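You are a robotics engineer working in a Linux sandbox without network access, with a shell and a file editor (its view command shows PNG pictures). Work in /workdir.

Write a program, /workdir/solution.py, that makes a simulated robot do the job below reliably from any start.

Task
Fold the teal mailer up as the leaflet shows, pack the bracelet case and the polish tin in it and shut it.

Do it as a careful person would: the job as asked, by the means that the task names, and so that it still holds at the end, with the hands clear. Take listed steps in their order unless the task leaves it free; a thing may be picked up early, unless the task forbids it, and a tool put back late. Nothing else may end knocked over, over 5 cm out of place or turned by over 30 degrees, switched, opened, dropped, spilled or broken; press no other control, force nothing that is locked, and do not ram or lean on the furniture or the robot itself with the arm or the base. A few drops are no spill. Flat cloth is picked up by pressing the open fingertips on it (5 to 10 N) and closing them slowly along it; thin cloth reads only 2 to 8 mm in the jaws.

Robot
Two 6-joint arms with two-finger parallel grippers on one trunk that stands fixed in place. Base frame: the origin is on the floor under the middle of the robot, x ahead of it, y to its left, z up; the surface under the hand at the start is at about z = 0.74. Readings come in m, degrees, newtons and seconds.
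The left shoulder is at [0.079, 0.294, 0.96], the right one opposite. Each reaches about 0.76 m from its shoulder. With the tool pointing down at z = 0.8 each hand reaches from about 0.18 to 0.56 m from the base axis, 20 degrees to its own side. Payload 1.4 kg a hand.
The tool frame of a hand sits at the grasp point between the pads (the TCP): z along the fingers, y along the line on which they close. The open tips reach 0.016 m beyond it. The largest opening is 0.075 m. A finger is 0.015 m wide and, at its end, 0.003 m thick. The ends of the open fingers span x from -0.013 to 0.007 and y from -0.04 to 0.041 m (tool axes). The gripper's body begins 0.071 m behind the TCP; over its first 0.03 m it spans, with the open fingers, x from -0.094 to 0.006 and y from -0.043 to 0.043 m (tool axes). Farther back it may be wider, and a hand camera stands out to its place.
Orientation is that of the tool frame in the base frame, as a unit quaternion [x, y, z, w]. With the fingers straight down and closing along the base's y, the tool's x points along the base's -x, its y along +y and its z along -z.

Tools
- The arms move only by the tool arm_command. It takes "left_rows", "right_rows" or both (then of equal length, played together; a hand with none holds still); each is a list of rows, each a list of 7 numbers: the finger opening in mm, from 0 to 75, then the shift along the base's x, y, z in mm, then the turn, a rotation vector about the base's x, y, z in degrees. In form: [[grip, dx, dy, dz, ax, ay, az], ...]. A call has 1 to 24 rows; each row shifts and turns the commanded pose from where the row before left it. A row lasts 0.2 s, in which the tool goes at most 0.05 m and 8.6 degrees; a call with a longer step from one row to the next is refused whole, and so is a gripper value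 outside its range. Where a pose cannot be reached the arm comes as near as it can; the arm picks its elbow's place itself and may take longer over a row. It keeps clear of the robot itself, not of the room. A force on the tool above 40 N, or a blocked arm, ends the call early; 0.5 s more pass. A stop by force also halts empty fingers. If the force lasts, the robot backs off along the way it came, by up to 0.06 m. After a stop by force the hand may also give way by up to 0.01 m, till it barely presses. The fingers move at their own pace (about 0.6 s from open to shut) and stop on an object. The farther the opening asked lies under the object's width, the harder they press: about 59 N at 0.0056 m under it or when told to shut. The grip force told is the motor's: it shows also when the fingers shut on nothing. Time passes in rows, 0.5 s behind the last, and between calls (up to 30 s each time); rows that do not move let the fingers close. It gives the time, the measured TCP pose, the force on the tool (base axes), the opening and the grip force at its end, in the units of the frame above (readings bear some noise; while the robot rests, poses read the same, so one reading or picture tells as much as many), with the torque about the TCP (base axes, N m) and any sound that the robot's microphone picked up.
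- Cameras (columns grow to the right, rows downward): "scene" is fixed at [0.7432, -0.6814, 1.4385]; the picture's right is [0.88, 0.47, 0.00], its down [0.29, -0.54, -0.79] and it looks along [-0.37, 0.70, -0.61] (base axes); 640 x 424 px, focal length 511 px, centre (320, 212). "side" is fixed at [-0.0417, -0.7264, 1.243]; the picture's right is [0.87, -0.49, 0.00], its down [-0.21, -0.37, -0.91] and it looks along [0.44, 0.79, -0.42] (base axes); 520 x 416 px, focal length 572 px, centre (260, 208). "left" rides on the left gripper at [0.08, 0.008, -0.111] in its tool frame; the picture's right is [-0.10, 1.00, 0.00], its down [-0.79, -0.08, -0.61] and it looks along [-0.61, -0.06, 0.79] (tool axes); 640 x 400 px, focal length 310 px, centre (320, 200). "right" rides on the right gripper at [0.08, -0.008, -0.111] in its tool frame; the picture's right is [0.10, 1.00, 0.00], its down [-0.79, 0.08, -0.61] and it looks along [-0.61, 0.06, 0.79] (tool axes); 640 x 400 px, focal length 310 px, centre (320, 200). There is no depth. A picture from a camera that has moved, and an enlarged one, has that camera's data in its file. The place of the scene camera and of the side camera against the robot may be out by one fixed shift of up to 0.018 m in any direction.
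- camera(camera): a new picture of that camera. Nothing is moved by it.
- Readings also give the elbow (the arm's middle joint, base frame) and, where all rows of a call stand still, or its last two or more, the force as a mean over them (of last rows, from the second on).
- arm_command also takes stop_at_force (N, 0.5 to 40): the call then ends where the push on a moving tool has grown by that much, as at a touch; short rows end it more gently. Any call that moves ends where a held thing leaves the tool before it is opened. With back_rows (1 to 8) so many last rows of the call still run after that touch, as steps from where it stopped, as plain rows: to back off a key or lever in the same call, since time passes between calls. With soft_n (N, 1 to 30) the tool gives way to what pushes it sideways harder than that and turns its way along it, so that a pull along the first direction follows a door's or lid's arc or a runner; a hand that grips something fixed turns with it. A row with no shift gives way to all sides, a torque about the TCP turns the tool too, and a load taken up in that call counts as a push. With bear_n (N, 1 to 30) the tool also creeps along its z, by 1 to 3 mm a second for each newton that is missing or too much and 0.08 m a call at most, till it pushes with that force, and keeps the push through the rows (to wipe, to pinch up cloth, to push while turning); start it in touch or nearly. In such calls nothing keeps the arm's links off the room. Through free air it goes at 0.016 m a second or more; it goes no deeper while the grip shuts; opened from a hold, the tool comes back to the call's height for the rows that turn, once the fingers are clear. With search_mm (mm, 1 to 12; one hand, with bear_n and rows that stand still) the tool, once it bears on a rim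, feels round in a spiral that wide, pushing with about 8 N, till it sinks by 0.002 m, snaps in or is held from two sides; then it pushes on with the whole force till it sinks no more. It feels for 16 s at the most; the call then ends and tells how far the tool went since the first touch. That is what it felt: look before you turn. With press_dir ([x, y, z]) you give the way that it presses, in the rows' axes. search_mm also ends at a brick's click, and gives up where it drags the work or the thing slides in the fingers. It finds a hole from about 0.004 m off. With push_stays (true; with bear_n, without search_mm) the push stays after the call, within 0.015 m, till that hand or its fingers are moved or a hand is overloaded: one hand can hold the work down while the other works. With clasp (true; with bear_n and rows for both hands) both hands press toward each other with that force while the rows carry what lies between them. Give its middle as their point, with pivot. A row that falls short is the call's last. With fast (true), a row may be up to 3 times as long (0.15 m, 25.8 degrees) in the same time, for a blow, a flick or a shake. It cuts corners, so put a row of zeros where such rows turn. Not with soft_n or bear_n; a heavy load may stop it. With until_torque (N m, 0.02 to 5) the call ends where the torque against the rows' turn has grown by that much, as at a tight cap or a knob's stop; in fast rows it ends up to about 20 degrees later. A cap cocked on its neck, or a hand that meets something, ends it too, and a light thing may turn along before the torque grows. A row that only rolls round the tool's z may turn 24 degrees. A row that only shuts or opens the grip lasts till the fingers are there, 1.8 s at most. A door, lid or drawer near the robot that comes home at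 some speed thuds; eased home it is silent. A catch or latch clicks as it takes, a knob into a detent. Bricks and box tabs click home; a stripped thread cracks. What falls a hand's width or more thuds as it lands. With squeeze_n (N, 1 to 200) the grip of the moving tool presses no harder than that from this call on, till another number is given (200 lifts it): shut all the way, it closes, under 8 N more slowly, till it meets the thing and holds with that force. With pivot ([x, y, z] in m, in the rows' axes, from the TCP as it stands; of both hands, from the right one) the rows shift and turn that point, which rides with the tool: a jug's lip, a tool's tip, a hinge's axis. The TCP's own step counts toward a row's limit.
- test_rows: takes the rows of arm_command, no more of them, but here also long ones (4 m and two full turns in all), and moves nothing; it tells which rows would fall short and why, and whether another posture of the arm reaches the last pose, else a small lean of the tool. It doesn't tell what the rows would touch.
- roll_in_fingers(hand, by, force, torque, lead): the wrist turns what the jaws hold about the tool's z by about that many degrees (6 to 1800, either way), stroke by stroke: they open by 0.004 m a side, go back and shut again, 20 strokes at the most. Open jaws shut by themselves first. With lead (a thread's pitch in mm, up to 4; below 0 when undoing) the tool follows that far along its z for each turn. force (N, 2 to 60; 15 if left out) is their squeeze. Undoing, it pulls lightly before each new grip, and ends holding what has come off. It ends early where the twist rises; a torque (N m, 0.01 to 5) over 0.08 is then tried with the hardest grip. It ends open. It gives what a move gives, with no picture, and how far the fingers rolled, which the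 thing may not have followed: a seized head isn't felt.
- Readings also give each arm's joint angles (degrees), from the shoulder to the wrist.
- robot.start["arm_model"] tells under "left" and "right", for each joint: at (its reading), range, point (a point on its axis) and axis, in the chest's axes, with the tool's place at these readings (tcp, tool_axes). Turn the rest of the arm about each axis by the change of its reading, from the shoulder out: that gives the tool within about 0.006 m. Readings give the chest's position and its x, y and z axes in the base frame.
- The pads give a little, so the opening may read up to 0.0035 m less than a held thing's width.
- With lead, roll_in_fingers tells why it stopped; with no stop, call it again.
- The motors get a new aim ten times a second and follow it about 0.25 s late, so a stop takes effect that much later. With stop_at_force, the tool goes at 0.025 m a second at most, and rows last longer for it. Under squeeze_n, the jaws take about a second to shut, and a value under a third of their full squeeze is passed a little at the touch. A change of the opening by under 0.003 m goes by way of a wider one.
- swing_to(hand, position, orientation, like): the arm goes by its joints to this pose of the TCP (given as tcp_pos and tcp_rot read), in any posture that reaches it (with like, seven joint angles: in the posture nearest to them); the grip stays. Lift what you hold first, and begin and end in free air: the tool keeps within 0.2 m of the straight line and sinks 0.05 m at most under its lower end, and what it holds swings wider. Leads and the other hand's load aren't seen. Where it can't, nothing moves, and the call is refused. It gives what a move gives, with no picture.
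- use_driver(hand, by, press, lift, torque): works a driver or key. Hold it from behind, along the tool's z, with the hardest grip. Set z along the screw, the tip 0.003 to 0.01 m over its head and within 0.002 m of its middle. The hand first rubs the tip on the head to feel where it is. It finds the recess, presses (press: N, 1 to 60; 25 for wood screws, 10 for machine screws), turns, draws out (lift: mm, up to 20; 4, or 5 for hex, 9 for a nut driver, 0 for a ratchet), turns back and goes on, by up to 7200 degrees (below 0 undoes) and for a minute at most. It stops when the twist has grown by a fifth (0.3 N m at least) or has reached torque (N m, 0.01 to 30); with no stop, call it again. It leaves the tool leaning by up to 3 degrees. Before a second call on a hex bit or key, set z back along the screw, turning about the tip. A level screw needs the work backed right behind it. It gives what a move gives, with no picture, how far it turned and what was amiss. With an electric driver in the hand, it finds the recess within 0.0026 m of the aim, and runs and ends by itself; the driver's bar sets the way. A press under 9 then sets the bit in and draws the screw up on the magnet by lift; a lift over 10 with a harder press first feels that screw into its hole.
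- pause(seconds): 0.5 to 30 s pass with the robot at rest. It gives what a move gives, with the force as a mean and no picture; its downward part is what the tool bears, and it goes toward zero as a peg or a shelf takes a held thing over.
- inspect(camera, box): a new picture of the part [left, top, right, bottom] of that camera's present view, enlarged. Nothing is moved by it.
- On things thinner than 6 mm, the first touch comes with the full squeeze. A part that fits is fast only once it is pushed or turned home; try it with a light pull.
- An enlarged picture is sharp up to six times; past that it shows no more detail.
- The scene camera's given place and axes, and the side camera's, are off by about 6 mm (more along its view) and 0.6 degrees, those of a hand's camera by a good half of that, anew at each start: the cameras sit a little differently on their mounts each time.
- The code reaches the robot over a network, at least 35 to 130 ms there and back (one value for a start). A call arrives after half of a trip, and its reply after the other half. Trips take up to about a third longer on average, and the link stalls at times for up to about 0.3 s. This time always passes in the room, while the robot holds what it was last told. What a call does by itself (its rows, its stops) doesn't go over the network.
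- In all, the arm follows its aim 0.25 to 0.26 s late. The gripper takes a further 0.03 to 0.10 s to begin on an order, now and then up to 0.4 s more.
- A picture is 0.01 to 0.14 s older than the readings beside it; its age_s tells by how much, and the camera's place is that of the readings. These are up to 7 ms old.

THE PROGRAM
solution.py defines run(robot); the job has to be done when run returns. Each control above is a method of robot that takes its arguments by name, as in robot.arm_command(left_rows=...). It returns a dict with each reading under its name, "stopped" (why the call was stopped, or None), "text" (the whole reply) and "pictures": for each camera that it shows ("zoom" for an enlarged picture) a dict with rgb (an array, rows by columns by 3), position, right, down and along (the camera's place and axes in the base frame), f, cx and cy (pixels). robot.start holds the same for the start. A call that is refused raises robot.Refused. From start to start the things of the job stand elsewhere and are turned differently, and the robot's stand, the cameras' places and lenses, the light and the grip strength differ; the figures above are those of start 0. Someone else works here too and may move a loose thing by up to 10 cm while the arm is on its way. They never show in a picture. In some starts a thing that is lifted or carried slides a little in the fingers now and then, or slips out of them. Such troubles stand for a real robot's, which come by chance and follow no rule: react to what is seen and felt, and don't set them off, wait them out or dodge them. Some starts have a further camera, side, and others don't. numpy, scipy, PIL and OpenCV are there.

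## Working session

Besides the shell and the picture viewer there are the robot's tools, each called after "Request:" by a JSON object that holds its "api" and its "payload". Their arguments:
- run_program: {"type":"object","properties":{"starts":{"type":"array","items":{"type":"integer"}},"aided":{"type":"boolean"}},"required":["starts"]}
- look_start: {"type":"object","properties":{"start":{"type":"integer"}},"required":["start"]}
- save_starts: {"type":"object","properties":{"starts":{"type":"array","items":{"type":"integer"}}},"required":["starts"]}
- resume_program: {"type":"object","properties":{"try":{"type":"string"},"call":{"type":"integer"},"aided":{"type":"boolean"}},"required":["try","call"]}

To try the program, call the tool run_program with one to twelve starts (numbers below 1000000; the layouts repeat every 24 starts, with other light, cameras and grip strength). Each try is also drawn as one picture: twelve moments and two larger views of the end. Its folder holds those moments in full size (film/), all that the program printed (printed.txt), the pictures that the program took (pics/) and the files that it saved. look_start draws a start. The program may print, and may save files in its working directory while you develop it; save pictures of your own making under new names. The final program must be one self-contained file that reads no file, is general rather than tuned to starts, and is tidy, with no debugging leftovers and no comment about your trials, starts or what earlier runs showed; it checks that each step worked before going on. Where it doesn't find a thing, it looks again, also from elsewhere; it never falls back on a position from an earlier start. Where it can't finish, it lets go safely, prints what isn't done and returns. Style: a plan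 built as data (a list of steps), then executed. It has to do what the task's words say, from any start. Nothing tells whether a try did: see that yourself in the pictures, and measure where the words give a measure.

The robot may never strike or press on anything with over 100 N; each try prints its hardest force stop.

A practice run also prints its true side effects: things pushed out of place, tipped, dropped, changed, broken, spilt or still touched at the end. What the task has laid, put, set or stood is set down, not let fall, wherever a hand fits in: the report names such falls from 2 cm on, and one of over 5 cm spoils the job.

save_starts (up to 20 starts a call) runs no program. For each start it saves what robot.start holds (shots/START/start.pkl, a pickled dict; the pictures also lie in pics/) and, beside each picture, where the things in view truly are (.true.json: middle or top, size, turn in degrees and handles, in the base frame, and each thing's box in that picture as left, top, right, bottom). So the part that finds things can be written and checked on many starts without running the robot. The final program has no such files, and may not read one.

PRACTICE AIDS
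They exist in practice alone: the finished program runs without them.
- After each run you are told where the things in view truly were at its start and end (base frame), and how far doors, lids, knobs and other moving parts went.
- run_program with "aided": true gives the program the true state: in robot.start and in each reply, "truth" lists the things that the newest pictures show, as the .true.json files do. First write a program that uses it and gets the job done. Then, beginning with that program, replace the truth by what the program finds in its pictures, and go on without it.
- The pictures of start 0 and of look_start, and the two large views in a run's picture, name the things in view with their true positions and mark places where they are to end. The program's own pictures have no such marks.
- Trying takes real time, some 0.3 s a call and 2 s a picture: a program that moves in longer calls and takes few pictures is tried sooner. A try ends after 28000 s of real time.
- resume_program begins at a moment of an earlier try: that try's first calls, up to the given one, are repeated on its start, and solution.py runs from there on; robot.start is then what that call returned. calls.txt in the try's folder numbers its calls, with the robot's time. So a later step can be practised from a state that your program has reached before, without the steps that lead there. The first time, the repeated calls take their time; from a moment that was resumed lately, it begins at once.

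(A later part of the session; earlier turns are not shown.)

Request:
{"api": "run_program", "payload": {"starts": [1,2,3,4,7,8,9,10,11,13,14,15], "aided": true}}

```text
start 1: the program ran to its end; ended at 902 s after 691 calls; force stops 1, the hardest at 40 N; side effects: none; picture: runs/075_start1/film.png
truly, at the start (base frame, m): teal mailer middle [0.475, -0.143, 0.741], turned 146.0 degrees; bracelet case middle [0.651, 0.157, 0.748], turned -69.0 degrees; teal mailer inside top [0.474, -0.144, 0.742], turned 146.0 degrees; polish tin middle [0.382, -0.392, 0.75], turned 131.0 degrees; teal mailer right lid wing middle [0.285, -0.24, 0.741], turned to 0.0 degrees (shut 90.0, open 0.0); teal mailer lid middle [0.374, -0.295, 0.741], turned to -0.0 degrees (shut 90.0, open 0.0); teal mailer right back ear middle [0.329, -0.156, 0.741], turned to 0.0 degrees (shut 90.0, open 0.0); teal mailer back wall middle [0.423, -0.22, 0.741], turned to 0.0 degrees (shut 90.0, open 0.0); teal mailer lid flap middle [0.326, -0.366, 0.741], turned to -0.0 degrees (shut 90.0, open 0.0); teal mailer right side middle [0.379, -0.079, 0.741], turned to -0.0 degrees (shut 90.0, open 0.0); teal mailer left lid wing middle [0.458, -0.355, 0.741], turned to 0.0 degrees (shut 90.0, open 0.0); teal mailer left back ear middle [0.519, -0.282, 0.741], turned to 0.0 degrees (shut 90.0, open 0.0); teal mailer left side middle [0.57, -0.206, 0.741], turned to 0.0 degrees (shut 90.0, open 0.0); teal mailer right front ear middle [0.43, -0.003, 0.741], turned to -0.0 degrees (shut 90.0, open 0.0); teal mailer front wall middle [0.526, -0.065, 0.741], turned to -0.0 degrees (shut 90.0, open 0.0); teal mailer wall top middle [0.543, -0.039, 0.741], turned to -0.0 degrees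 (shut 90.0, open 0.0)
truly, at the end (base frame, m): teal mailer middle [0.429, 0.158, 0.741], turned -179.0 degrees; teal mailer wall top middle [0.428, 0.22, 0.798], turned to 88.8 degrees (shut 90.0, open 0.0); teal mailer front wall middle [0.428, 0.223, 0.77], turned to 89.5 degrees (shut 90.0, open 0.0); teal mailer inner wall middle [0.428, 0.217, 0.77], turned to 90.5 degrees (shut 90.0, open 0.0); teal mailer lid flap middle [0.428, 0.214, 0.768], turned to 85.5 degrees (shut 90.0, open 0.0); teal mailer right lid wing middle [0.35, 0.153, 0.774], turned to 97.8 degrees (shut 90.0, open 0.0); teal mailer right side middle [0.343, 0.156, 0.77], turned to 89.7 degrees (shut 90.0, open 0.0); teal mailer lid middle [0.43, 0.152, 0.795], turned to 94.5 degrees (shut 90.0, open 0.0); teal mailer right back ear middle [0.374, 0.095, 0.769], turned to 90.6 degrees (shut 90.0, open 0.0); teal mailer left side middle [0.516, 0.16, 0.77], turned to 89.6 degrees (shut 90.0, open 0.0); teal mailer back wall middle [0.431, 0.092, 0.77], turned to 88.1 degrees (shut 90.0, open 0.0)
truly, parts that move: teal mailer right lid wing turns from 90 (shut) to 0 (open) degrees: 0 at the start, -1.1 to 166.6 on the way, 97.8 at the end; teal mailer lid turns from 90 (shut) to 0 (open) degrees: -0 at the start, -1.3 to 94.5 on the way, 94.5 at the end; teal mailer right back ear turns from 90 (shut) to 0 (open) degrees: 0 at the start, -6.5 to 156.9 on the way, 90.6 at the end; teal mailer back wall turns from 90 (shut) to 0 (open) degrees: 0 at the start, -13.2 to 90.5 on the way, 88.1 at the end; teal mailer lid flap turns from 90 (shut) to 0 (open) degrees: -0 at the start, -0 to 119.1 on the way, 85.5 at the end; teal mailer right side turns from 90 (shut) to 0 (open) degrees: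 -0 at the start, -0.1 to 143.7 on the way, 89.7 at the end; teal mailer left lid wing turns from 90 (shut) to 0 (open) degrees: 0 at the start, 0 to 149.6 on the way, 88.3 at the end; teal mailer left back ear turns from 90 (shut) to 0 (open) degrees: 0 at the start, -3.8 to 153.8 on the way, 90.5 at the end

start 2: the program ran to its end; ended at 784 s after 616 calls; force stops 0; side effects: none; picture: runs/075_start2/film.png
truly, at the start (base frame, m): teal mailer middle [0.498, 0.006, 0.741], turned 172.0 degrees; bracelet case middle [0.462, 0.305, 0.748], turned 80.0 degrees; teal mailer inside top [0.497, 0.005, 0.742], turned 172.0 degrees; polish tin middle [0.323, -0.316, 0.748], turned -149.0 degrees; teal mailer right back ear middle [0.372, -0.069, 0.741], turned to 0.0 degrees (shut 90.0, open 0.0); teal mailer right lid wing middle [0.369, -0.164, 0.741], turned to 0.0 degrees (shut 90.0, open 0.0); teal mailer right side middle [0.384, 0.022, 0.741], turned to -0.0 degrees (shut 90.0, open 0.0); teal mailer back wall middle [0.484, -0.086, 0.741], turned to -0.0 degrees (shut 90.0, open 0.0); teal mailer lid middle [0.472, -0.175, 0.741], turned to -0.0 degrees (shut 90.0, open 0.0); teal mailer lid flap middle [0.46, -0.259, 0.741], turned to -0.0 degrees (shut 90.0, open 0.0); teal mailer right front ear middle [0.397, 0.113, 0.741], turned to -0.0 degrees (shut 90.0, open 0.0); teal mailer left lid wing middle [0.574, -0.193, 0.741], turned to 0.0 degrees (shut 90.0, open 0.0); teal mailer front wall middle [0.511, 0.098, 0.741], turned to -0.0 degrees (shut 90.0, open 0.0); teal mailer left back ear middle [0.598, -0.101, 0.741], turned to 0.0 degrees (shut 90.0, open 0.0); teal mailer wall top middle [0.515, 0.129, 0.741],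 turned to -0.0 degrees (shut 90.0, open 0.0); teal mailer left side middle [0.611, -0.01, 0.741], turned to -0.0 degrees (shut 90.0, open 0.0)
truly, at the end (base frame, m): teal mailer middle [0.419, 0.161, 0.741], turned -172.0 degrees; teal mailer wall top middle [0.41, 0.223, 0.798], turned to 92.0 degrees (shut 90.0, open 0.0); teal mailer front wall middle [0.41, 0.225, 0.77], turned to 89.5 degrees (shut 90.0, open 0.0); teal mailer inner wall middle [0.41, 0.22, 0.77], turned to 87.3 degrees (shut 90.0, open 0.0); teal mailer lid flap middle [0.411, 0.217, 0.768], turned to 85.2 degrees (shut 90.0, open 0.0); teal mailer lid middle [0.42, 0.156, 0.795], turned to 94.6 degrees (shut 90.0, open 0.0); teal mailer right lid wing middle [0.341, 0.147, 0.774], turned to 98.7 degrees (shut 90.0, open 0.0); teal mailer right side middle [0.334, 0.149, 0.77], turned to 89.7 degrees (shut 90.0, open 0.0); teal mailer left side middle [0.504, 0.174, 0.77], turned to 89.6 degrees (shut 90.0, open 0.0); teal mailer right back ear middle [0.372, 0.091, 0.769], turned to 89.5 degrees (shut 90.0, open 0.0); teal mailer back wall middle [0.429, 0.096, 0.77], turned to 88.0 degrees (shut 90.0, open 0.0); copper face plate middle [0.45, -0.65, 0.747], turned -90.0 degrees
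truly, parts that move: teal mailer right back ear turns from 90 (shut) to 0 (open) degrees: 0 at the start, -12.9 to 153.7 on the way, 89.5 at the end; teal mailer right lid wing turns from 90 (shut) to 0 (open) degrees: 0 at the start, -1.7 to 167.5 on the way, 98.7 at the end; teal mailer right side turns from 90 (shut) to 0 (open) degrees: -0 at the start, -0.1 to 147 on the way, 89.7 at the end; teal mailer back wall turns from 90 (shut) to 0 (open) degrees: -0 at the start, -10.9 to 90.5 on the way, 88 at the end; teal mailer lid turns from 90 (shut) to 0 (open) degrees: -0 at the start, -1.7 to 94.7 on the way, 94.6 at the end; teal mailer lid flap turns from 90 (shut) to 0 (open) degrees: -0 at the start, -0 to 116.6 on the way, 85.2 at the end; teal mailer right front ear turns from 90 (shut) to 0 (open) degrees: -0 at the start, -12.7 to 151.8 on the way, 89.6 at the end; teal mailer left lid wing turns from 90 (shut) to 0 (open) degrees: 0 at the start, 0 to 158.3 on the way, 93.6 at the end

start 3: the program ran to its end; ended at 837 s after 645 calls; force stops 0; side effects: none; picture: runs/075_start3/film.png
truly, at the start (base frame, m): teal mailer middle [0.488, -0.144, 0.741], turned 168.0 degrees; bracelet case middle [0.516, 0.311, 0.748], turned -57.0 degrees; teal mailer inside top [0.488, -0.145, 0.742], turned 168.0 degrees; polish tin middle [0.368, -0.356, 0.75], turned -71.0 degrees; teal mailer right back ear middle [0.357, -0.21, 0.741], turned to 0.0 degrees (shut 90.0, open 0.0); teal mailer right lid wing middle [0.348, -0.304, 0.741], turned to 0.0 degrees (shut 90.0, open 0.0); teal mailer right side middle [0.376, -0.12, 0.741], turned to 0.0 degrees (shut 90.0, open 0.0); teal mailer lid middle [0.45, -0.322, 0.741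], turned to -0.0 degrees (shut 90.0, open 0.0); teal mailer back wall middle [0.469, -0.235, 0.741], turned to -0.0 degrees (shut 90.0, open 0.0); teal mailer lid flap middle [0.433, -0.406, 0.741], turned to 0.0 degrees (shut 90.0, open 0.0); teal mailer right front ear middle [0.395, -0.03, 0.741], turned to 0.0 degrees (shut 90.0, open 0.0); teal mailer left lid wing middle [0.551, -0.347, 0.741], turned to 0.0 degrees (shut 90.0, open 0.0); teal mailer left back ear middle [0.581, -0.257, 0.741], turned to -0.0 degrees (shut 90.0, open 0.0); teal mailer front wall middle [0.507, -0.052, 0.741], turned to -0.0 degrees (shut 90.0, open 0.0); teal mailer left side middle [0.6, -0.167, 0.741], turned to -0.0 degrees (shut 90.0, open 0.0); teal mailer wall top middle [0.514, -0.022, 0.741], turned to -0.0 degrees (shut 90.0, open 0.0)
truly, at the end (base frame, m): teal mailer middle [0.418, 0.152, 0.741], turned -178.0 degrees; teal mailer wall top middle [0.416, 0.214, 0.798], turned to 89.3 degrees (shut 90.0, open 0.0); teal mailer right front ear middle [0.359, 0.213, 0.77], turned to 89.6 degrees (shut 90.0, open 0.0); teal mailer front wall middle [0.416, 0.217, 0.77], turned to 89.5 degrees (shut 90.0, open 0.0); teal mailer inner wall middle [0.416, 0.212, 0.77], turned to 90.0 degrees (shut 90.0, open 0.0); teal mailer lid flap middle [0.416, 0.208, 0.77], turned to 86.1 degrees (shut 90.0, open 0.0); teal mailer left front ear middle [0.473, 0.216, 0.77], turned to 89.6 degrees (shut 90.0, open 0.0); teal mailer right lid wing middle [0.339, 0.147, 0.775], turned to 101.5 degrees (shut 90.0, open 0.0); teal mailer lid middle [0.418, 0.146, 0.796], turned to 93.8 degrees (shut 90.0, open 0.0); teal mailer right side middle [0.331, 0.149, 0.77], turned to 89.5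 degrees (shut 90.0, open 0.0); teal mailer left lid wing middle [0.499, 0.151, 0.775], turned to 93.0 degrees (shut 90.0, open 0.0); teal mailer left side middle [0.504, 0.154, 0.77], turned to 89.5 degrees (shut 90.0, open 0.0); teal mailer right back ear middle [0.363, 0.088, 0.77], turned to 89.6 degrees (shut 90.0, open 0.0); teal mailer back wall middle [0.42, 0.086, 0.77], turned to 88.0 degrees (shut 90.0, open 0.0)
truly, parts that move: teal mailer right back ear turns from 90 (shut) to 0 (open) degrees: 0 at the start, -7.2 to 155.5 on the way, 89.6 at the end; teal mailer right lid wing turns from 90 (shut) to 0 (open) degrees: 0 at the start, -0.3 to 172 on the way, 101.5 at the end; teal mailer right side turns from 90 (shut) to 0 (open) degrees: 0 at the start, 0 to 144.2 on the way, 89.5 at the end; teal mailer lid turns from 90 (shut) to 0 (open) degrees: -0 at the start, -1.3 to 93.8 on the way, 93.8 at the end; teal mailer back wall turns from 90 (shut) to 0 (open) degrees: -0 at the start, -10.8 to 90.5 on the way, 88 at the end; teal mailer lid flap turns from 90 (shut) to 0 (open) degrees: 0 at the start, 0 to 116.9 on the way, 86.1 at the end; teal mailer right front ear turns from 90 (shut) to 0 (open) degrees: 0 at the start, -7 to 155.1 on the way, 89.6 at the end; teal mailer left lid wing turns from 90 (shut) to 0 (open) degrees: 0 at the start, 0 to 158.6 on the way, 93 at the end

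start 4: the program ran to its end; ended at 835 s after 633 calls; force stops 0; side effects: none; picture: runs/075_start4/film.png
truly, at the start (base frame, m): teal mailer middle [0.482, 0.081, 0.741], turned 165.0 degrees; bracelet case middle [0.533, 0.311, 0.75], turned -148.0 degrees; teal mailer inside top [0.481, 0.08, 0.742], turned 165.0 degrees; polish tin middle [0.366, -0.295, 0.748], turned 25.0 degrees; teal mailer right lid wing middle [0.333, -0.071, 0.741], turned to 0.0 degrees (shut 90.0, open 0.0); teal mailer lid flap middle [0.412, -0.177, 0.741], turned to -0.0 degrees (shut 90.0, open 0.0); teal mailer lid middle [0.434, -0.095, 0.741], turned to -0.0 degrees (shut 90.0, open 0.0); teal mailer right back ear middle [0.347, 0.023, 0.741], turned to 0.0 degrees (shut 90.0, open 0.0); teal mailer back wall middle [0.457, -0.009, 0.741], turned to -0.0 degrees (shut 90.0, open 0.0); teal mailer left lid wing middle [0.533, -0.125, 0.741], turned to 0.0 degrees (shut 90.0, open 0.0); teal mailer right side middle [0.371, 0.111, 0.741], turned to 0.0 degrees (shut 90.0, open 0.0); teal mailer left back ear middle [0.568, -0.037, 0.741], turned to 0.0 degrees (shut 90.0, open 0.0); teal mailer left side middle [0.592, 0.051, 0.741], turned to -0.0 degrees (shut 90.0, open 0.0); teal mailer right front ear middle [0.395, 0.199, 0.741], turned to -0.0 degrees (shut 90.0, open 0.0); teal mailer front wall middle [0.506, 0.171, 0.741], turned to -0.0 degrees (shut 90.0, open 0.0); teal mailer inner wall middle [0.522, 0.23, 0.741], turned to -0.0 degrees (shut 90.0, open 0.0)
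truly, at the end (base frame, m): teal mailer middle [0.413, 0.159, 0.741], turned -173.0 degrees; teal mailer wall top middle [0.405, 0.221, 0.798], turned to 88.8 degrees (shut 90.0, open 0.0); teal mailer front wall middle [0.405, 0.224, 0.77], turned to 89.5 degrees (shut 90.0, open 0.0); teal mailer inner wall middle [0.406, 0.219, 0.77], turned to 90.5 degrees (shut 90.0, open 0.0); teal mailer lid flap middle [0.406, 0.215, 0.767], turned to 85.1 degrees (shut 90.0, open 0.0); teal mailer lid middle [0.414, 0.154, 0.795], turned to 94.8 degrees (shut 90.0, open 0.0); teal mailer right lid wing middle [0.334, 0.147, 0.774], turned to 97.4 degrees (shut 90.0, open 0.0); teal mailer right side middle [0.327, 0.149, 0.77], turned to 89.9 degrees (shut 90.0, open 0.0); teal mailer left side middle [0.498, 0.17, 0.77], turned to 89.6 degrees (shut 90.0, open 0.0); teal mailer right back ear middle [0.364, 0.091, 0.769], turned to 89.5 degrees (shut 90.0, open 0.0); teal mailer back wall middle [0.421, 0.094, 0.77], turned to 88.0 degrees (shut 90.0, open 0.0); copper face plate middle [0.5, -0.65, 0.747], turned -90.0 degrees
truly, parts that move: teal mailer right lid wing turns from 90 (shut) to 0 (open) degrees: 0 at the start, -0.8 to 165.6 on the way, 97.4 at the end; teal mailer lid flap turns from 90 (shut) to 0 (open) degrees: -0 at the start, -0 to 117.1 on the way, 85.1 at the end; teal mailer lid turns from 90 (shut) to 0 (open) degrees: -0 at the start, -1.2 to 94.8 on the way, 94.8 at the end; teal mailer right back ear turns from 90 (shut) to 0 (open) degrees: 0 at the start, -13.4 to 156 on the way, 89.5 at the end; teal mailer back wall turns from 90 (shut) to 0 (open) degrees: -0 at the start, -10.8 to 90.5 on the way, 88 at the end; teal mailer left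 lid wing turns from 90 (shut) to 0 (open) degrees: 0 at the start, 0 to 157.5 on the way, 92.9 at the end; teal mailer right side turns from 90 (shut) to 0 (open) degrees: 0 at the start, -0.1 to 147.3 on the way, 89.9 at the end; teal mailer left back ear turns from 90 (shut) to 0 (open) degrees: 0 at the start, -2 to 149.2 on the way, 89.5 at the end

start 7: the program ran to its end; ended at 828 s after 646 calls; force stops 0; side effects: none; picture: runs/075_start7/film.png
truly, at the start (base frame, m): teal mailer middle [0.482, -0.027, 0.741], turned 160.0 degrees; bracelet case middle [0.528, 0.293, 0.748], turned -37.0 degrees; teal mailer inside top [0.481, -0.028, 0.742], turned 160.0 degrees; polish tin middle [0.57, -0.374, 0.748], turned -124.0 degrees; teal mailer lid flap middle [0.392, -0.28, 0.741], turned to -0.0 degrees (shut 90.0, open 0.0); teal mailer right lid wing middle [0.322, -0.168, 0.741], turned to 0.0 degrees (shut 90.0, open 0.0); teal mailer lid middle [0.421, -0.199, 0.741], turned to -0.0 degrees (shut 90.0, open 0.0); copper face plate middle [0.5, -0.7, 0.747], turned -90.0 degrees
truly, at the end (base frame, m): teal mailer wall top middle [0.419, 0.225, 0.798], turned to 88.6 degrees (shut 90.0, open 0.0); teal mailer front wall middle [0.419, 0.227, 0.77], turned to 89.5 degrees (shut 90.0, open 0.0); teal mailer inner wall middle [0.419, 0.222, 0.77], turned to 90.7 degrees (shut 90.0, open 0.0); teal mailer lid flap middle [0.419, 0.219, 0.768], turned to 85.1 degrees (shut 90.0, open 0.0); teal mailer right lid wing middle [0.346, 0.154, 0.774], turned to 101.4 degrees (shut 90.0, open 0.0); teal mailer right side middle [0.339, 0.156, 0.77], turned to 91.0 degrees (shut 90.0, open 0.0); teal mailer lid middle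 [0.424, 0.157, 0.795], turned to 94.8 degrees (shut 90.0, open 0.0); teal mailer left lid wing middle [0.505, 0.166, 0.773], turned to 92.8 degrees (shut 90.0, open 0.0); teal mailer left side middle [0.51, 0.17, 0.77], turned to 89.7 degrees (shut 90.0, open 0.0); teal mailer right back ear middle [0.373, 0.096, 0.769], turned to 89.6 degrees (shut 90.0, open 0.0); teal mailer back wall middle [0.429, 0.097, 0.77], turned to 88.1 degrees (shut 90.0, open 0.0); copper face plate middle [0.5, -0.7, 0.747], turned -90.0 degrees
truly, parts that move: teal mailer lid flap turns from 90 (shut) to 0 (open) degrees: -0 at the start, -0 to 118.3 on the way, 85.1 at the end; teal mailer right lid wing turns from 90 (shut) to 0 (open) degrees: 0 at the start, -1.9 to 172 on the way, 101.4 at the end; teal mailer lid turns from 90 (shut) to 0 (open) degrees: -0 at the start, -1.7 to 94.8 on the way, 94.8 at the end; teal mailer right front ear turns from 90 (shut) to 0 (open) degrees: -0 at the start, -10.8 to 149.6 on the way, 89.6 at the end; teal mailer right side turns from 90 (shut) to 0 (open) degrees: -0 at the start, -0.3 to 146.1 on the way, 91 at the end; teal mailer left lid wing turns from 90 (shut) to 0 (open) degrees: 0 at the start, 0 to 158.6 on the way, 92.8 at the end; teal mailer front wall turns from 90 (shut) to 0 (open) degrees: -0 at the start, -0 to 90.7 on the way, 89.5 at the end; teal mailer wall top turns from 90 (shut) to 0 (open) degrees: -0 at the start, -0 to 102.5 on the way, 88.6 at the end

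start 8: the program ran to its end; ended at 847 s after 626 calls; force stops 0; side effects: none; picture: runs/075_start8/film.png
truly, at the start (base frame, m): teal mailer middle [0.421, 0.046, 0.741], turned 167.0 degrees; bracelet case middle [0.548, 0.357, 0.748], turned -2.0 degrees; teal mailer inside top [0.421, 0.045, 0.742], turned 167.0 degrees; polish tin middle [0.363, -0.313, 0.748], turned 94.0 degrees; teal mailer right front ear middle [0.331, 0.161, 0.741], turned to -0.0 degrees (shut 90.0, open 0.0); teal mailer right lid wing middle [0.277, -0.111, 0.741], turned to 0.0 degrees (shut 90.0, open 0.0); teal mailer right back ear middle [0.289, -0.017, 0.741], turned to 0.0 degrees (shut 90.0, open 0.0); teal mailer right side middle [0.309, 0.072, 0.741], turned to -0.0 degrees (shut 90.0, open 0.0); teal mailer lid middle [0.379, -0.132, 0.741], turned to -0.0 degrees (shut 90.0, open 0.0); teal mailer back wall middle [0.399, -0.045, 0.741], turned to -0.0 degrees (shut 90.0, open 0.0); teal mailer front wall middle [0.442, 0.137, 0.741], turned to -0.0 degrees (shut 90.0, open 0.0); teal mailer wall top middle [0.449, 0.167, 0.741], turned to -0.0 degrees (shut 90.0, open 0.0); teal mailer inner wall middle [0.456, 0.196, 0.741], turned to -0.0 degrees (shut 90.0, open 0.0); teal mailer lid flap middle [0.359, -0.215, 0.741], turned to -0.0 degrees (shut 90.0, open 0.0); teal mailer left lid wing middle [0.479, -0.159, 0.741], turned to 0.0 degrees (shut 90.0, open 0.0); teal mailer left back ear middle [0.511, -0.069, 0.741], turned to 0.0 degrees (shut 90.0, open 0.0)
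truly, at the end (base frame, m): teal mailer wall top middle [0.441, 0.203, 0.798], turned to 88.4 degrees (shut 90.0, open 0.0); teal mailer front wall middle [0.441, 0.205, 0.77], turned to 89.5 degrees (shut 90.0, open 0.0); teal mailer inner wall middle [0.441, 0.2, 0.77], turned to 90.9 degrees (shut 90.0, open 0.0); teal mailer right lid wing middle [0.36, 0.139, 0.774], turned to 101.4 degrees (shut 90.0, open 0.0); teal mailer right side middle [0.353, 0.143, 0.77], turned to 89.7 degrees (shut 90.0, open 0.0); teal mailer lid middle [0.439, 0.134, 0.795], turned to 94.8 degrees (shut 90.0, open 0.0); teal mailer right back ear middle [0.38, 0.079, 0.769], turned to 89.5 degrees (shut 90.0, open 0.0); teal mailer left side middle [0.525, 0.137, 0.77], turned to 89.7 degrees (shut 90.0, open 0.0); teal mailer back wall middle [0.437, 0.074, 0.77], turned to 88.0 degrees (shut 90.0, open 0.0); copper face plate middle [0.5, -0.65, 0.747], turned -90.0 degrees
truly, parts that move: teal mailer right front ear turns from 90 (shut) to 0 (open) degrees: -0 at the start, -9.8 to 152.1 on the way, 89.6 at the end; teal mailer right lid wing turns from 90 (shut) to 0 (open) degrees: 0 at the start, -0.6 to 172 on the way, 101.4 at the end; teal mailer right back ear turns from 90 (shut) to 0 (open) degrees: 0 at the start, -10 to 150.4 on the way, 89.5 at the end; teal mailer right side turns from 90 (shut) to 0 (open) degrees: -0 at the start, -0 to 145.6 on the way, 89.7 at the end; teal mailer lid turns from 90 (shut) to 0 (open) degrees: -0 at the start, -0.7 to 94.8 on the way, 94.8 at the end; teal mailer back wall turns from 90 (shut) to 0 (open) degrees: -0 at the start, -10.9 to 90.5 on the way, 88 at the end; teal mailer front wall turns from 90 (shut) to 0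 (open) degrees: -0 at the start, -0 to 90.6 on the way, 89.5 at the end; teal mailer wall top turns from 90 (shut) to 0 (open) degrees: -0 at the start, -0 to 102.7 on the way, 88.4 at the end

start 9: the program ran to its end; ended at 499 s after 346 calls; force stops 0; side effects: none; picture: runs/075_start9/film.png
truly, at the start (base frame, m): teal mailer middle [0.504, -0.074, 0.741], turned 18.0 degrees; bracelet case middle [0.656, 0.294, 0.748], turned 42.0 degrees; teal mailer inside top [0.504, -0.072, 0.742], turned 18.0 degrees; polish tin middle [0.496, -0.424, 0.748], turned -58.0 degrees; teal mailer lid flap middle [0.42, 0.181, 0.741], turned to -0.0 degrees (shut 90.0, open 0.0); copper face plate middle [0.5, -0.65, 0.747], turned -90.0 degrees; straight brass ray middle [0.392, -0.797, 0.745], turned 86.0 degrees; teal mailer left front ear middle [0.424, -0.196, 0.741], turned to -0.0 degrees (shut 90.0, open 0.0)
truly, at the end (base frame, m): teal mailer middle [0.413, -0.039, 0.741], turned 4.0 degrees; bracelet case middle [0.388, -0.331, 0.748], turned 0.0 degrees; teal mailer inside top [0.413, -0.038, 0.742], turned 4.0 degrees; polish tin middle [0.496, -0.424, 0.748], turned -58.0 degrees; teal mailer inner wall middle [0.422, -0.16, 0.811], turned to 1.3 degrees (shut 90.0, open 0.0); teal mailer right back ear middle [0.47, 0.025, 0.773], turned to 93.8 degrees (shut 90.0, open 0.0); teal mailer left back ear middle [0.351, 0.019, 0.77], turned to 88.7 degrees (shut 90.0, open 0.0); teal mailer wall top middle [0.421, -0.142, 0.787], turned to 1.3 degrees (shut 90.0, open 0.0); teal mailer right side middle [0.503, -0.033, 0.769], turned to 82.2 degrees (shut 90.0, open 0.0); teal mailer left side middle [0.326, -0.046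, 0.77], turned to 87.6 degrees (shut 90.0, open 0.0); teal mailer back wall middle [0.407, 0.053, 0.741], turned to 0.0 degrees (shut 90.0, open 0.0); teal mailer right front ear middle [0.478, -0.097, 0.773], turned to 90.3 degrees (shut 90.0, open 0.0); teal mailer left front ear middle [0.36, -0.106, 0.77], turned to 89.7 degrees (shut 90.0, open 0.0); teal mailer front wall middle [0.419, -0.122, 0.763], turned to 50.0 degrees (shut 90.0, open 0.0); teal mailer lid middle [0.4, 0.143, 0.741], turned to -0.0 degrees (shut 90.0, open 0.0); teal mailer right lid wing middle [0.502, 0.154, 0.748], turned to 18.3 degrees (shut 90.0, open 0.0)
truly, parts that move: teal mailer lid flap turns from 90 (shut) to 0 (open) degrees: -0 at the start, -0 to 0.4 on the way, 0.3 at the end; teal mailer left front ear turns from 90 (shut) to 0 (open) degrees: -0 at the start, -15.5 to 152.7 on the way, 89.7 at the end; teal mailer lid turns from 90 (shut) to 0 (open) degrees: -0 at the start, -0.2 to 10.8 on the way, -0 at the end; teal mailer left lid wing turns from 90 (shut) to 0 (open) degrees: 0 at the start, 0 to 0.2 on the way, 0.2 at the end; teal mailer left side turns from 90 (shut) to 0 (open) degrees: -0 at the start, -4.5 to 148.3 on the way, 87.6 at the end; teal mailer back wall turns from 90 (shut) to 0 (open) degrees: -0 at the start, -10.7 to 7 on the way, 0 at the end; teal mailer front wall turns from 90 (shut) to 0 (open) degrees: -0 at the start, -0.1 to 90.1 on the way, 50 at the end; teal mailer right lid wing turns from 90 (shut) to 0 (open) degrees: 0 at the start, 0 to 37 on the way, 18.3 at the end
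FAILED 14 fold the front wall up it did not take

start 10: the program ran to its end; ended at 811 s after 600 calls; force stops 0; side effects: none; picture: runs/075_start10/film.png
truly, at the start (base frame, m): teal mailer middle [0.444, 0.077, 0.741], turned -164.0 degrees; bracelet case middle [0.458, 0.427, 0.748], turned -10.0 degrees; teal mailer inside top [0.444, 0.076, 0.742], turned -164.0 degrees; polish tin middle [0.344, -0.245, 0.748], turned -66.0 degrees; teal mailer right back ear middle [0.359, -0.042, 0.741], turned to 0.0 degrees (shut 90.0, open 0.0); teal mailer right side middle [0.334, 0.046, 0.741], turned to -0.0 degrees (shut 90.0, open 0.0); teal mailer right lid wing middle [0.395, -0.13, 0.741], turned to 0.0 degrees (shut 90.0, open 0.0); teal mailer right front ear middle [0.309, 0.134, 0.741], turned to -0.0 degrees (shut 90.0, open 0.0); teal mailer back wall middle [0.469, -0.013, 0.741], turned to -0.0 degrees (shut 90.0, open 0.0); teal mailer lid middle [0.494, -0.099, 0.741], turned to -0.0 degrees (shut 90.0, open 0.0); teal mailer front wall middle [0.419, 0.167, 0.741], turned to -0.0 degrees (shut 90.0, open 0.0); teal mailer wall top middle [0.41, 0.197, 0.741], turned to -0.0 degrees (shut 90.0, open 0.0); teal mailer inner wall middle [0.402, 0.226, 0.741], turned to -0.0 degrees (shut 90.0, open 0.0); teal mailer lid flap middle [0.517, -0.181, 0.741], turned to -0.0 degrees (shut 90.0, open 0.0); teal mailer left back ear middle [0.579, 0.02, 0.741], turned to 0.0 degrees (shut 90.0, open 0.0); teal mailer left side middle [0.554, 0.108, 0.741], turned to -0.0 degrees (shut 90.0, open 0.0)
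truly, at the end (base frame, m): teal mailer middle [0.445, 0.13, 0.741], turned -177.0 degrees; bracelet case middle [0.458, 0.427, 0.748], turned -10.0 degrees; teal mailer inside top [0.445, 0.128, 0.742], turned -177.0 degrees; polish tin middle [0.404, 0.346, 0.748], turned -30.0 degrees; teal mailer lid middle [0.454, -0.05, 0.768], turned to -0.7 degrees (shut 90.0, open 0.0); teal mailer back wall middle [0.45, 0.037, 0.748], turned to 13.8 degrees (shut 90.0, open 0.0); teal mailer right back ear middle [0.391, 0.063, 0.769], turned to 88.1 degrees (shut 90.0, open 0.0); teal mailer left lid wing middle [0.537, -0.044, 0.79], turned to 88.6 degrees (shut 90.0, open 0.0); teal mailer left back ear middle [0.505, 0.072, 0.77], turned to 92.9 degrees (shut 90.0, open 0.0); teal mailer right lid wing middle [0.351, -0.059, 0.77], turned to 1.6 degrees (shut 90.0, open 0.0); teal mailer lid flap middle [0.459, -0.133, 0.788], turned to 0.4 degrees (shut 90.0, open 0.0); teal mailer right side middle [0.359, 0.125, 0.77], turned to 89.8 degrees (shut 90.0, open 0.0); teal mailer left side middle [0.531, 0.134, 0.77], turned to 89.0 degrees (shut 90.0, open 0.0); teal mailer wall top middle [0.441, 0.192, 0.798], turned to 88.3 degrees (shut 90.0, open 0.0); teal mailer inner wall middle [0.441, 0.189, 0.77], turned to 90.9 degrees (shut 90.0, open 0.0); teal mailer front wall middle [0.441, 0.194, 0.77], turned to 89.5 degrees (shut 90.0, open 0.0)
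truly, parts that move: teal mailer right back ear turns from 90 (shut) to 0 (open) degrees: 0 at the start, -10.3 to 154.5 on the way, 88.1 at the end; teal mailer right side turns from 90 (shut) to 0 (open) degrees: -0 at the start, -0 to 145.8 on the way, 89.8 at the end; teal mailer right lid wing turns from 90 (shut) to 0 (open) degrees: 0 at the start, -1.6 to 5.9 on the way, 1.6 at the end; teal mailer right front ear turns from 90 (shut) to 0 (open) degrees: -0 at the start, -10.1 to 154.5 on the way, 89.6 at the end; teal mailer back wall turns from 90 (shut) to 0 (open) degrees: -0 at the start, -11.1 to 41.9 on the way, 13.8 at the end; teal mailer lid turns from 90 (shut) to 0 (open) degrees: -0 at the start, -1 to 11 on the way, -0.7 at the end; teal mailer front wall turns from 90 (shut) to 0 (open) degrees: -0 at the start, -0 to 90.8 on the way, 89.5 at the end; teal mailer wall top turns from 90 (shut) to 0 (open) degrees: -0 at the start, -0 to 102.7 on the way, 88.3 at the end
FAILED 20 fold the near wing it did not take

start 11: the program ran to its end; ended at 909 s after 705 calls; force stops 0; side effects: none; picture: runs/075_start11/film.png
truly, at the start (base frame, m): teal mailer middle [0.44, 0.057, 0.741], turned 152.0 degrees; bracelet case middle [0.532, 0.421, 0.748], turned 91.0 degrees; teal mailer inside top [0.439, 0.056, 0.742], turned 152.0 degrees; polish tin middle [0.422, -0.312, 0.748], turned -91.0 degrees; teal mailer lid middle [0.354, -0.104, 0.741], turned to -0.0 degrees (shut 90.0, open 0.0); teal mailer right front ear middle [0.382, 0.192, 0.741], turned to -0.0 degrees (shut 90.0, open 0.0); teal mailer right lid wing middle [0.261, -0.058, 0.741], turned to 0.0 degrees (shut 90.0, open 0.0); teal mailer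 lid flap middle [0.314, -0.18, 0.741], turned to -0.0 degrees (shut 90.0, open 0.0); teal mailer right side middle [0.339, 0.111, 0.741], turned to -0.0 degrees (shut 90.0, open 0.0); teal mailer back wall middle [0.396, -0.025, 0.741], turned to -0.0 degrees (shut 90.0, open 0.0); teal mailer right back ear middle [0.296, 0.03, 0.741], turned to 0.0 degrees (shut 90.0, open 0.0); teal mailer left lid wing middle [0.444, -0.156, 0.741], turned to 0.0 degrees (shut 90.0, open 0.0); teal mailer front wall middle [0.484, 0.139, 0.741], turned to -0.0 degrees (shut 90.0, open 0.0); teal mailer wall top middle [0.498, 0.166, 0.741], turned to -0.0 degrees (shut 90.0, open 0.0); teal mailer inner wall middle [0.512, 0.193, 0.741], turned to -0.0 degrees (shut 90.0, open 0.0); teal mailer left back ear middle [0.498, -0.078, 0.741], turned to 0.0 degrees (shut 90.0, open 0.0)
truly, at the end (base frame, m): teal mailer middle [0.44, 0.254, 0.741], turned -178.0 degrees; bracelet case middle [0.44, 0.226, 0.75], turned 2.0 degrees; teal mailer inside top [0.44, 0.252, 0.742], turned -178.0 degrees; polish tin middle [0.438, 0.279, 0.75], turned -139.0 degrees; teal mailer wall top middle [0.437, 0.316, 0.798], turned to 88.6 degrees (shut 90.0, open 0.0); teal mailer right front ear middle [0.381, 0.313, 0.77], turned to 89.6 degrees (shut 90.0, open 0.0); teal mailer front wall middle [0.437, 0.318, 0.77], turned to 89.5 degrees (shut 90.0, open 0.0); teal mailer inner wall middle [0.438, 0.313, 0.77], turned to 90.6 degrees (shut 90.0, open 0.0); teal mailer right side middle [0.354, 0.25, 0.77], turned to 89.3 degrees (shut 90.0, open 0.0); teal mailer left front ear middle [0.494, 0.318, 0.77], turned to 89.6 degrees (shut 90.0, open 0.0); teal mailer right back ear middle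 [0.386, 0.191, 0.77], turned to 93.5 degrees (shut 90.0, open 0.0); teal mailer left side middle [0.526, 0.257, 0.77], turned to 89.2 degrees (shut 90.0, open 0.0); teal mailer left back ear middle [0.5, 0.195, 0.77], turned to 92.5 degrees (shut 90.0, open 0.0); teal mailer back wall middle [0.444, 0.166, 0.758], turned to 36.6 degrees (shut 90.0, open 0.0); teal mailer right lid wing middle [0.369, 0.09, 0.821], turned to 101.8 degrees (shut 90.0, open 0.0); teal mailer lid middle [0.447, 0.088, 0.8], turned to -11.9 degrees (shut 90.0, open 0.0)
truly, parts that move: teal mailer lid turns from 90 (shut) to 0 (open) degrees: -0 at the start, -23.4 to 22.7 on the way, -11.9 at the end; teal mailer right front ear turns from 90 (shut) to 0 (open) degrees: -0 at the start, -9 to 147.3 on the way, 89.6 at the end; teal mailer right lid wing turns from 90 (shut) to 0 (open) degrees: 0 at the start, -0.7 to 172 on the way, 101.8 at the end; teal mailer lid flap turns from 90 (shut) to 0 (open) degrees: -0 at the start, -0 to 111.6 on the way, 63.7 at the end; teal mailer right side turns from 90 (shut) to 0 (open) degrees: -0 at the start, -0 to 145.2 on the way, 89.3 at the end; teal mailer back wall turns from 90 (shut) to 0 (open) degrees: -0 at the start, -13 to 90.5 on the way, 36.6 at the end; teal mailer right back ear turns from 90 (shut) to 0 (open) degrees: 0 at the start, -9.3 to 160.1 on the way, 93.5 at the end; teal mailer left lid wing turns from 90 (shut) to 0 (open) degrees: 0 at the start, 0 to 164.5 on the way, 97.5 at the end
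FAILED 26 press the lid shut it did not take

start 13: the program ran to its end; ended at 861 s after 624 calls; force stops 1, the hardest at 40 N; side effects: none; picture: runs/075_start13/film.png
truly, at the start (base frame, m): teal mailer middle [0.457, 0.171, 0.741], turned 147.0 degrees; bracelet case middle [0.523, 0.462, 0.748], turned -21.0 degrees; teal mailer inside top [0.456, 0.17, 0.742], turned 147.0 degrees; polish tin middle [0.417, -0.217, 0.748], turned -151.0 degrees; teal mailer lid flap middle [0.31, -0.052, 0.741], turned to -0.0 degrees (shut 90.0, open 0.0); teal mailer lid middle [0.357, 0.019, 0.741], turned to -0.0 degrees (shut 90.0, open 0.0); teal mailer right lid wing middle [0.268, 0.073, 0.741], turned to 0.0 degrees (shut 90.0, open 0.0); teal mailer left lid wing middle [0.442, -0.041, 0.741], turned to 0.0 degrees (shut 90.0, open 0.0); teal mailer back wall middle [0.406, 0.094, 0.741], turned to -0.0 degrees (shut 90.0, open 0.0); teal mailer right back ear middle [0.311, 0.158, 0.741], turned to 0.0 degrees (shut 90.0, open 0.0); teal mailer left back ear middle [0.502, 0.032, 0.741], turned to 0.0 degrees (shut 90.0, open 0.0); teal mailer right side middle [0.361, 0.234, 0.741], turned to -0.0 degrees (shut 90.0, open 0.0); teal mailer left side middle [0.553, 0.109, 0.741], turned to -0.0 degrees (shut 90.0, open 0.0); teal mailer right front ear middle [0.412, 0.311, 0.741], turned to -0.0 degrees (shut 90.0, open 0.0); teal mailer front wall middle [0.508, 0.249, 0.741], turned to -0.0 degrees (shut 90.0, open 0.0); teal mailer left front ear middle [0.603, 0.185, 0.741], turned to -0.0 degrees (shut 90.0, open 0.0)
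truly, at the end (base frame, m): teal mailer middle [0.442, 0.166, 0.741], turned -174.0 degrees; teal mailer wall top middle [0.436, 0.229, 0.798], turned to 90.4 degrees (shut 90.0, open 0.0); teal mailer right front ear middle [0.379, 0.223, 0.769], turned to 89.6 degrees (shut 90.0, open 0.0); teal mailer front wall middle [0.436, 0.231, 0.77], turned to 89.5 degrees (shut 90.0, open 0.0); teal mailer inner wall middle [0.436, 0.226, 0.77], turned to 88.9 degrees (shut 90.0, open 0.0); teal mailer lid flap middle [0.436, 0.222, 0.768], turned to 85.1 degrees (shut 90.0, open 0.0); teal mailer left front ear middle [0.492, 0.234, 0.769], turned to 89.6 degrees (shut 90.0, open 0.0); teal mailer lid middle [0.443, 0.161, 0.795], turned to 94.7 degrees (shut 90.0, open 0.0); teal mailer right lid wing middle [0.365, 0.156, 0.774], turned to 101.7 degrees (shut 90.0, open 0.0); teal mailer right side middle [0.356, 0.158, 0.77], turned to 89.7 degrees (shut 90.0, open 0.0); teal mailer left lid wing middle [0.524, 0.172, 0.773], turned to 90.6 degrees (shut 90.0, open 0.0); teal mailer left side middle [0.528, 0.175, 0.77], turned to 89.6 degrees (shut 90.0, open 0.0); teal mailer right back ear middle [0.392, 0.099, 0.769], turned to 89.5 degrees (shut 90.0, open 0.0); copper face plate middle [0.45, -0.55, 0.747], turned -90.0 degrees; teal mailer back wall middle [0.449, 0.101, 0.77], turned to 88.0 degrees (shut 90.0, open 0.0); teal mailer left back ear middle [0.505, 0.11, 0.769], turned to 89.5 degrees (shut 90.0, open 0.0)
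truly, parts that move: teal mailer lid flap turns from 90 (shut) to 0 (open) degrees: -0 at the start, -0 to 118.2 on the way, 85.1 at the end; teal mailer lid turns from 90 (shut) to 0 (open) degrees: -0 at the start, -1.2 to 94.8 on the way, 94.7 at the end; teal mailer right lid wing turns from 90 (shut) to 0 (open) degrees: 0 at the start, -0.4 to 172 on the way, 101.7 at the end; teal mailer left lid wing turns from 90 (shut) to 0 (open) degrees: 0 at the start, 0 to 158.3 on the way, 90.6 at the end; teal mailer back wall turns from 90 (shut) to 0 (open) degrees: -0 at the start, -10.9 to 90.5 on the way, 88 at the end; teal mailer right back ear turns from 90 (shut) to 0 (open) degrees: 0 at the start, -4.7 to 157.6 on the way, 89.5 at the end; teal mailer left back ear turns from 90 (shut) to 0 (open) degrees: 0 at the start, -3.1 to 149.4 on the way, 89.5 at the end; teal mailer right side turns from 90 (shut) to 0 (open) degrees: -0 at the start, -0 to 141.7 on the way, 89.7 at the end

start 14: the program ran to its end; ended at 808 s after 596 calls; force stops 1, the hardest at 40 N; side effects: none; picture: runs/075_start14/film.png
truly, at the start (base frame, m): teal mailer middle [0.472, 0.066, 0.741], turned -159.0 degrees; bracelet case middle [0.441, 0.301, 0.748], turned 9.0 degrees; teal mailer inside top [0.473, 0.065, 0.742], turned -159.0 degrees; polish tin middle [0.437, -0.324, 0.748], turned -73.0 degrees; teal mailer right back ear middle [0.398, -0.06, 0.741], turned to 0.0 degrees (shut 90.0, open 0.0); teal mailer right side middle [0.365, 0.026, 0.741], turned to -0.0 degrees (shut 90.0, open 0.0); teal mailer right lid wing middle [0.441, -0.145, 0.741], turned to 0.0 degrees (shut 90.0, open 0.0); teal mailer right front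 ear middle [0.333, 0.111, 0.741], turned to -0.0 degrees (shut 90.0, open 0.0); teal mailer back wall middle [0.505, -0.021, 0.741], turned to -0.0 degrees (shut 90.0, open 0.0); teal mailer inner wall middle [0.418, 0.211, 0.741], turned to -0.0 degrees (shut 90.0, open 0.0); teal mailer lid middle [0.537, -0.105, 0.741], turned to -0.0 degrees (shut 90.0, open 0.0); teal mailer front wall middle [0.439, 0.153, 0.741], turned to -0.0 degrees (shut 90.0, open 0.0); teal mailer wall top middle [0.429, 0.182, 0.741], turned to -0.0 degrees (shut 90.0, open 0.0); teal mailer lid flap middle [0.567, -0.184, 0.741], turned to -0.0 degrees (shut 90.0, open 0.0)
truly, at the end (base frame, m): teal mailer middle [0.432, 0.121, 0.741], turned -168.0 degrees; bracelet case middle [0.405, 0.361, 0.748], turned -1.0 degrees; teal mailer inside top [0.432, 0.12, 0.742], turned -168.0 degrees; polish tin middle [0.392, 0.439, 0.748], turned -25.0 degrees; teal mailer lid middle [0.469, -0.054, 0.771], turned to -0.8 degrees (shut 90.0, open 0.0); teal mailer right lid wing middle [0.369, -0.079, 0.772], turned to 1.1 degrees (shut 90.0, open 0.0); teal mailer left lid wing middle [0.548, -0.035, 0.793], turned to 93.8 degrees (shut 90.0, open 0.0); teal mailer back wall middle [0.451, 0.031, 0.749], turned to 15.2 degrees (shut 90.0, open 0.0); teal mailer left back ear middle [0.501, 0.072, 0.77], turned to 90.8 degrees (shut 90.0, open 0.0); teal mailer right back ear middle [0.389, 0.047, 0.769], turned to 87.3 degrees (shut 90.0, open 0.0); teal mailer lid flap middle [0.487, -0.135, 0.793], turned to 0.4 degrees (shut 90.0, open 0.0); teal mailer left side middle [0.516, 0.139, 0.77], turned to 89.1 degrees (shut 90.0, open 0.0); teal mailer right side middle [0.347, 0.103,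 0.77], turned to 89.5 degrees (shut 90.0, open 0.0); teal mailer wall top middle [0.418, 0.182, 0.798], turned to 88.4 degrees (shut 90.0, open 0.0); teal mailer inner wall middle [0.419, 0.179, 0.77], turned to 90.9 degrees (shut 90.0, open 0.0); teal mailer front wall middle [0.418, 0.184, 0.77], turned to 89.5 degrees (shut 90.0, open 0.0)
truly, parts that move: teal mailer right back ear turns from 90 (shut) to 0 (open) degrees: 0 at the start, -10.4 to 155.7 on the way, 87.3 at the end; teal mailer right side turns from 90 (shut) to 0 (open) degrees: -0 at the start, -0.1 to 145.8 on the way, 89.5 at the end; teal mailer right lid wing turns from 90 (shut) to 0 (open) degrees: 0 at the start, -0.8 to 10.4 on the way, 1.1 at the end; teal mailer right front ear turns from 90 (shut) to 0 (open) degrees: -0 at the start, -10.1 to 159.3 on the way, 89.6 at the end; teal mailer back wall turns from 90 (shut) to 0 (open) degrees: -0 at the start, -10.5 to 46.3 on the way, 15.2 at the end; teal mailer inner wall turns from 90 (shut) to 0 (open) degrees: -0 at the start, -0 to 101.9 on the way, 90.9 at the end; teal mailer lid turns from 90 (shut) to 0 (open) degrees: -0 at the start, -0.9 to 11.3 on the way, -0.8 at the end; teal mailer front wall turns from 90 (shut) to 0 (open) degrees: -0 at the start, -0.1 to 90.7 on the way, 89.5 at the end
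FAILED 20 fold the near wing it did not take

start 15: the program ran to its end; ended at 960 s after 708 calls; force stops 1, the hardest at 40 N; side effects: none; picture: runs/075_start15/film.png
truly, at the start (base frame, m): teal mailer middle [0.464, -0.172, 0.741], turned 0.0 degrees; bracelet case middle [0.431, 0.302, 0.748], turned -16.0 degrees; teal mailer inside top [0.464, -0.171, 0.742], turned 0.0 degrees; polish tin middle [0.495, -0.39, 0.748], turned -136.0 degrees; copper face plate middle [0.5, -0.7, 0.747], turned -90.0 degrees; straight brass ray middle [0.392, -0.847, 0.745], turned 86.0 degrees; wavy copper ray middle [0.441, -0.852, 0.745], turned 89.0 degrees; teal mailer inner wall middle [0.463, -0.327, 0.741], turned to -0.0 degrees (shut 90.0, open 0.0); teal mailer left front ear middle [0.349, -0.263, 0.741], turned to -0.0 degrees (shut 90.0, open 0.0); teal mailer wall top middle [0.463, -0.296, 0.741], turned to -0.0 degrees (shut 90.0, open 0.0); straight brass ray middle [0.495, -0.847, 0.745], turned 88.0 degrees; teal mailer front wall middle [0.463, -0.265, 0.741], turned to -0.0 degrees (shut 90.0, open 0.0); teal mailer lid flap middle [0.466, 0.096, 0.741], turned to -0.0 degrees (shut 90.0, open 0.0); straight brass ray middle [0.547, -0.847, 0.745], turned 87.0 degrees
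truly, at the end (base frame, m): teal mailer middle [0.412, -0.177, 0.741], turned 2.0 degrees; teal mailer wall top middle [0.414, -0.24, 0.798], turned to 88.7 degrees (shut 90.0, open 0.0); teal mailer front wall middle [0.414, -0.242, 0.77], turned to 89.5 degrees (shut 90.0, open 0.0); teal mailer inner wall middle [0.414, -0.237, 0.77], turned to 90.5 degrees (shut 90.0, open 0.0); teal mailer lid flap middle [0.414, -0.233, 0.768], turned to 85.1 degrees (shut 90.0, open 0.0); teal mailer left lid wing middle [0.334, -0.177, 0.774], turned to 101.9 degrees (shut 90.0, open 0.0); teal mailer left side middle [0.326, -0.18, 0.77], turned to 89.7 degrees (shut 90.0, open 0.0); teal mailer lid middle [0.412, -0.172, 0.795], turned to 94.7 degrees (shut 90.0, open 0.0); teal mailer left back ear middle [0.353, -0.117, 0.769], turned to 89.5 degrees (shut 90.0, open 0.0); teal mailer right lid wing middle [0.492, -0.171, 0.774], turned to 96.1 degrees (shut 90.0, open 0.0); teal mailer right side middle [0.498, -0.174, 0.77], turned to 89.7 degrees (shut 90.0, open 0.0); teal mailer back wall middle [0.41, -0.112, 0.77], turned to 88.0 degrees (shut 90.0, open 0.0); copper face plate middle [0.5, -0.7, 0.747], turned -90.0 degrees
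truly, parts that move: teal mailer inner wall turns from 90 (shut) to 0 (open) degrees: -0 at the start, -0 to 106.7 on the way, 90.5 at the end; teal mailer left front ear turns from 90 (shut) to 0 (open) degrees: -0 at the start, -4.7 to 149.5 on the way, 90.5 at the end; teal mailer wall top turns from 90 (shut) to 0 (open) degrees: -0 at the start, -0 to 103.4 on the way, 88.7 at the end; teal mailer front wall turns from 90 (shut) to 0 (open) degrees: -0 at the start, -0.1 to 91.7 on the way, 89.5 at the end; teal mailer lid flap turns from 90 (shut) to 0 (open) degrees: -0 at the start, -0.1 to 118.9 on the way, 85.1 at the end; teal mailer left lid wing turns from 90 (shut) to 0 (open) degrees: 0 at the start, -2.4 to 172 on the way, 101.9 at the end; teal mailer lid turns from 90 (shut) to 0 (open) degrees: -0 at the start, -1 to 94.8 on the way, 94.7 at the end; teal mailer left back ear turns from 90 (shut) to 0 (open) degrees: 0 at the start, -4.8 to 156.3 on the way, 89.5 at the end
```

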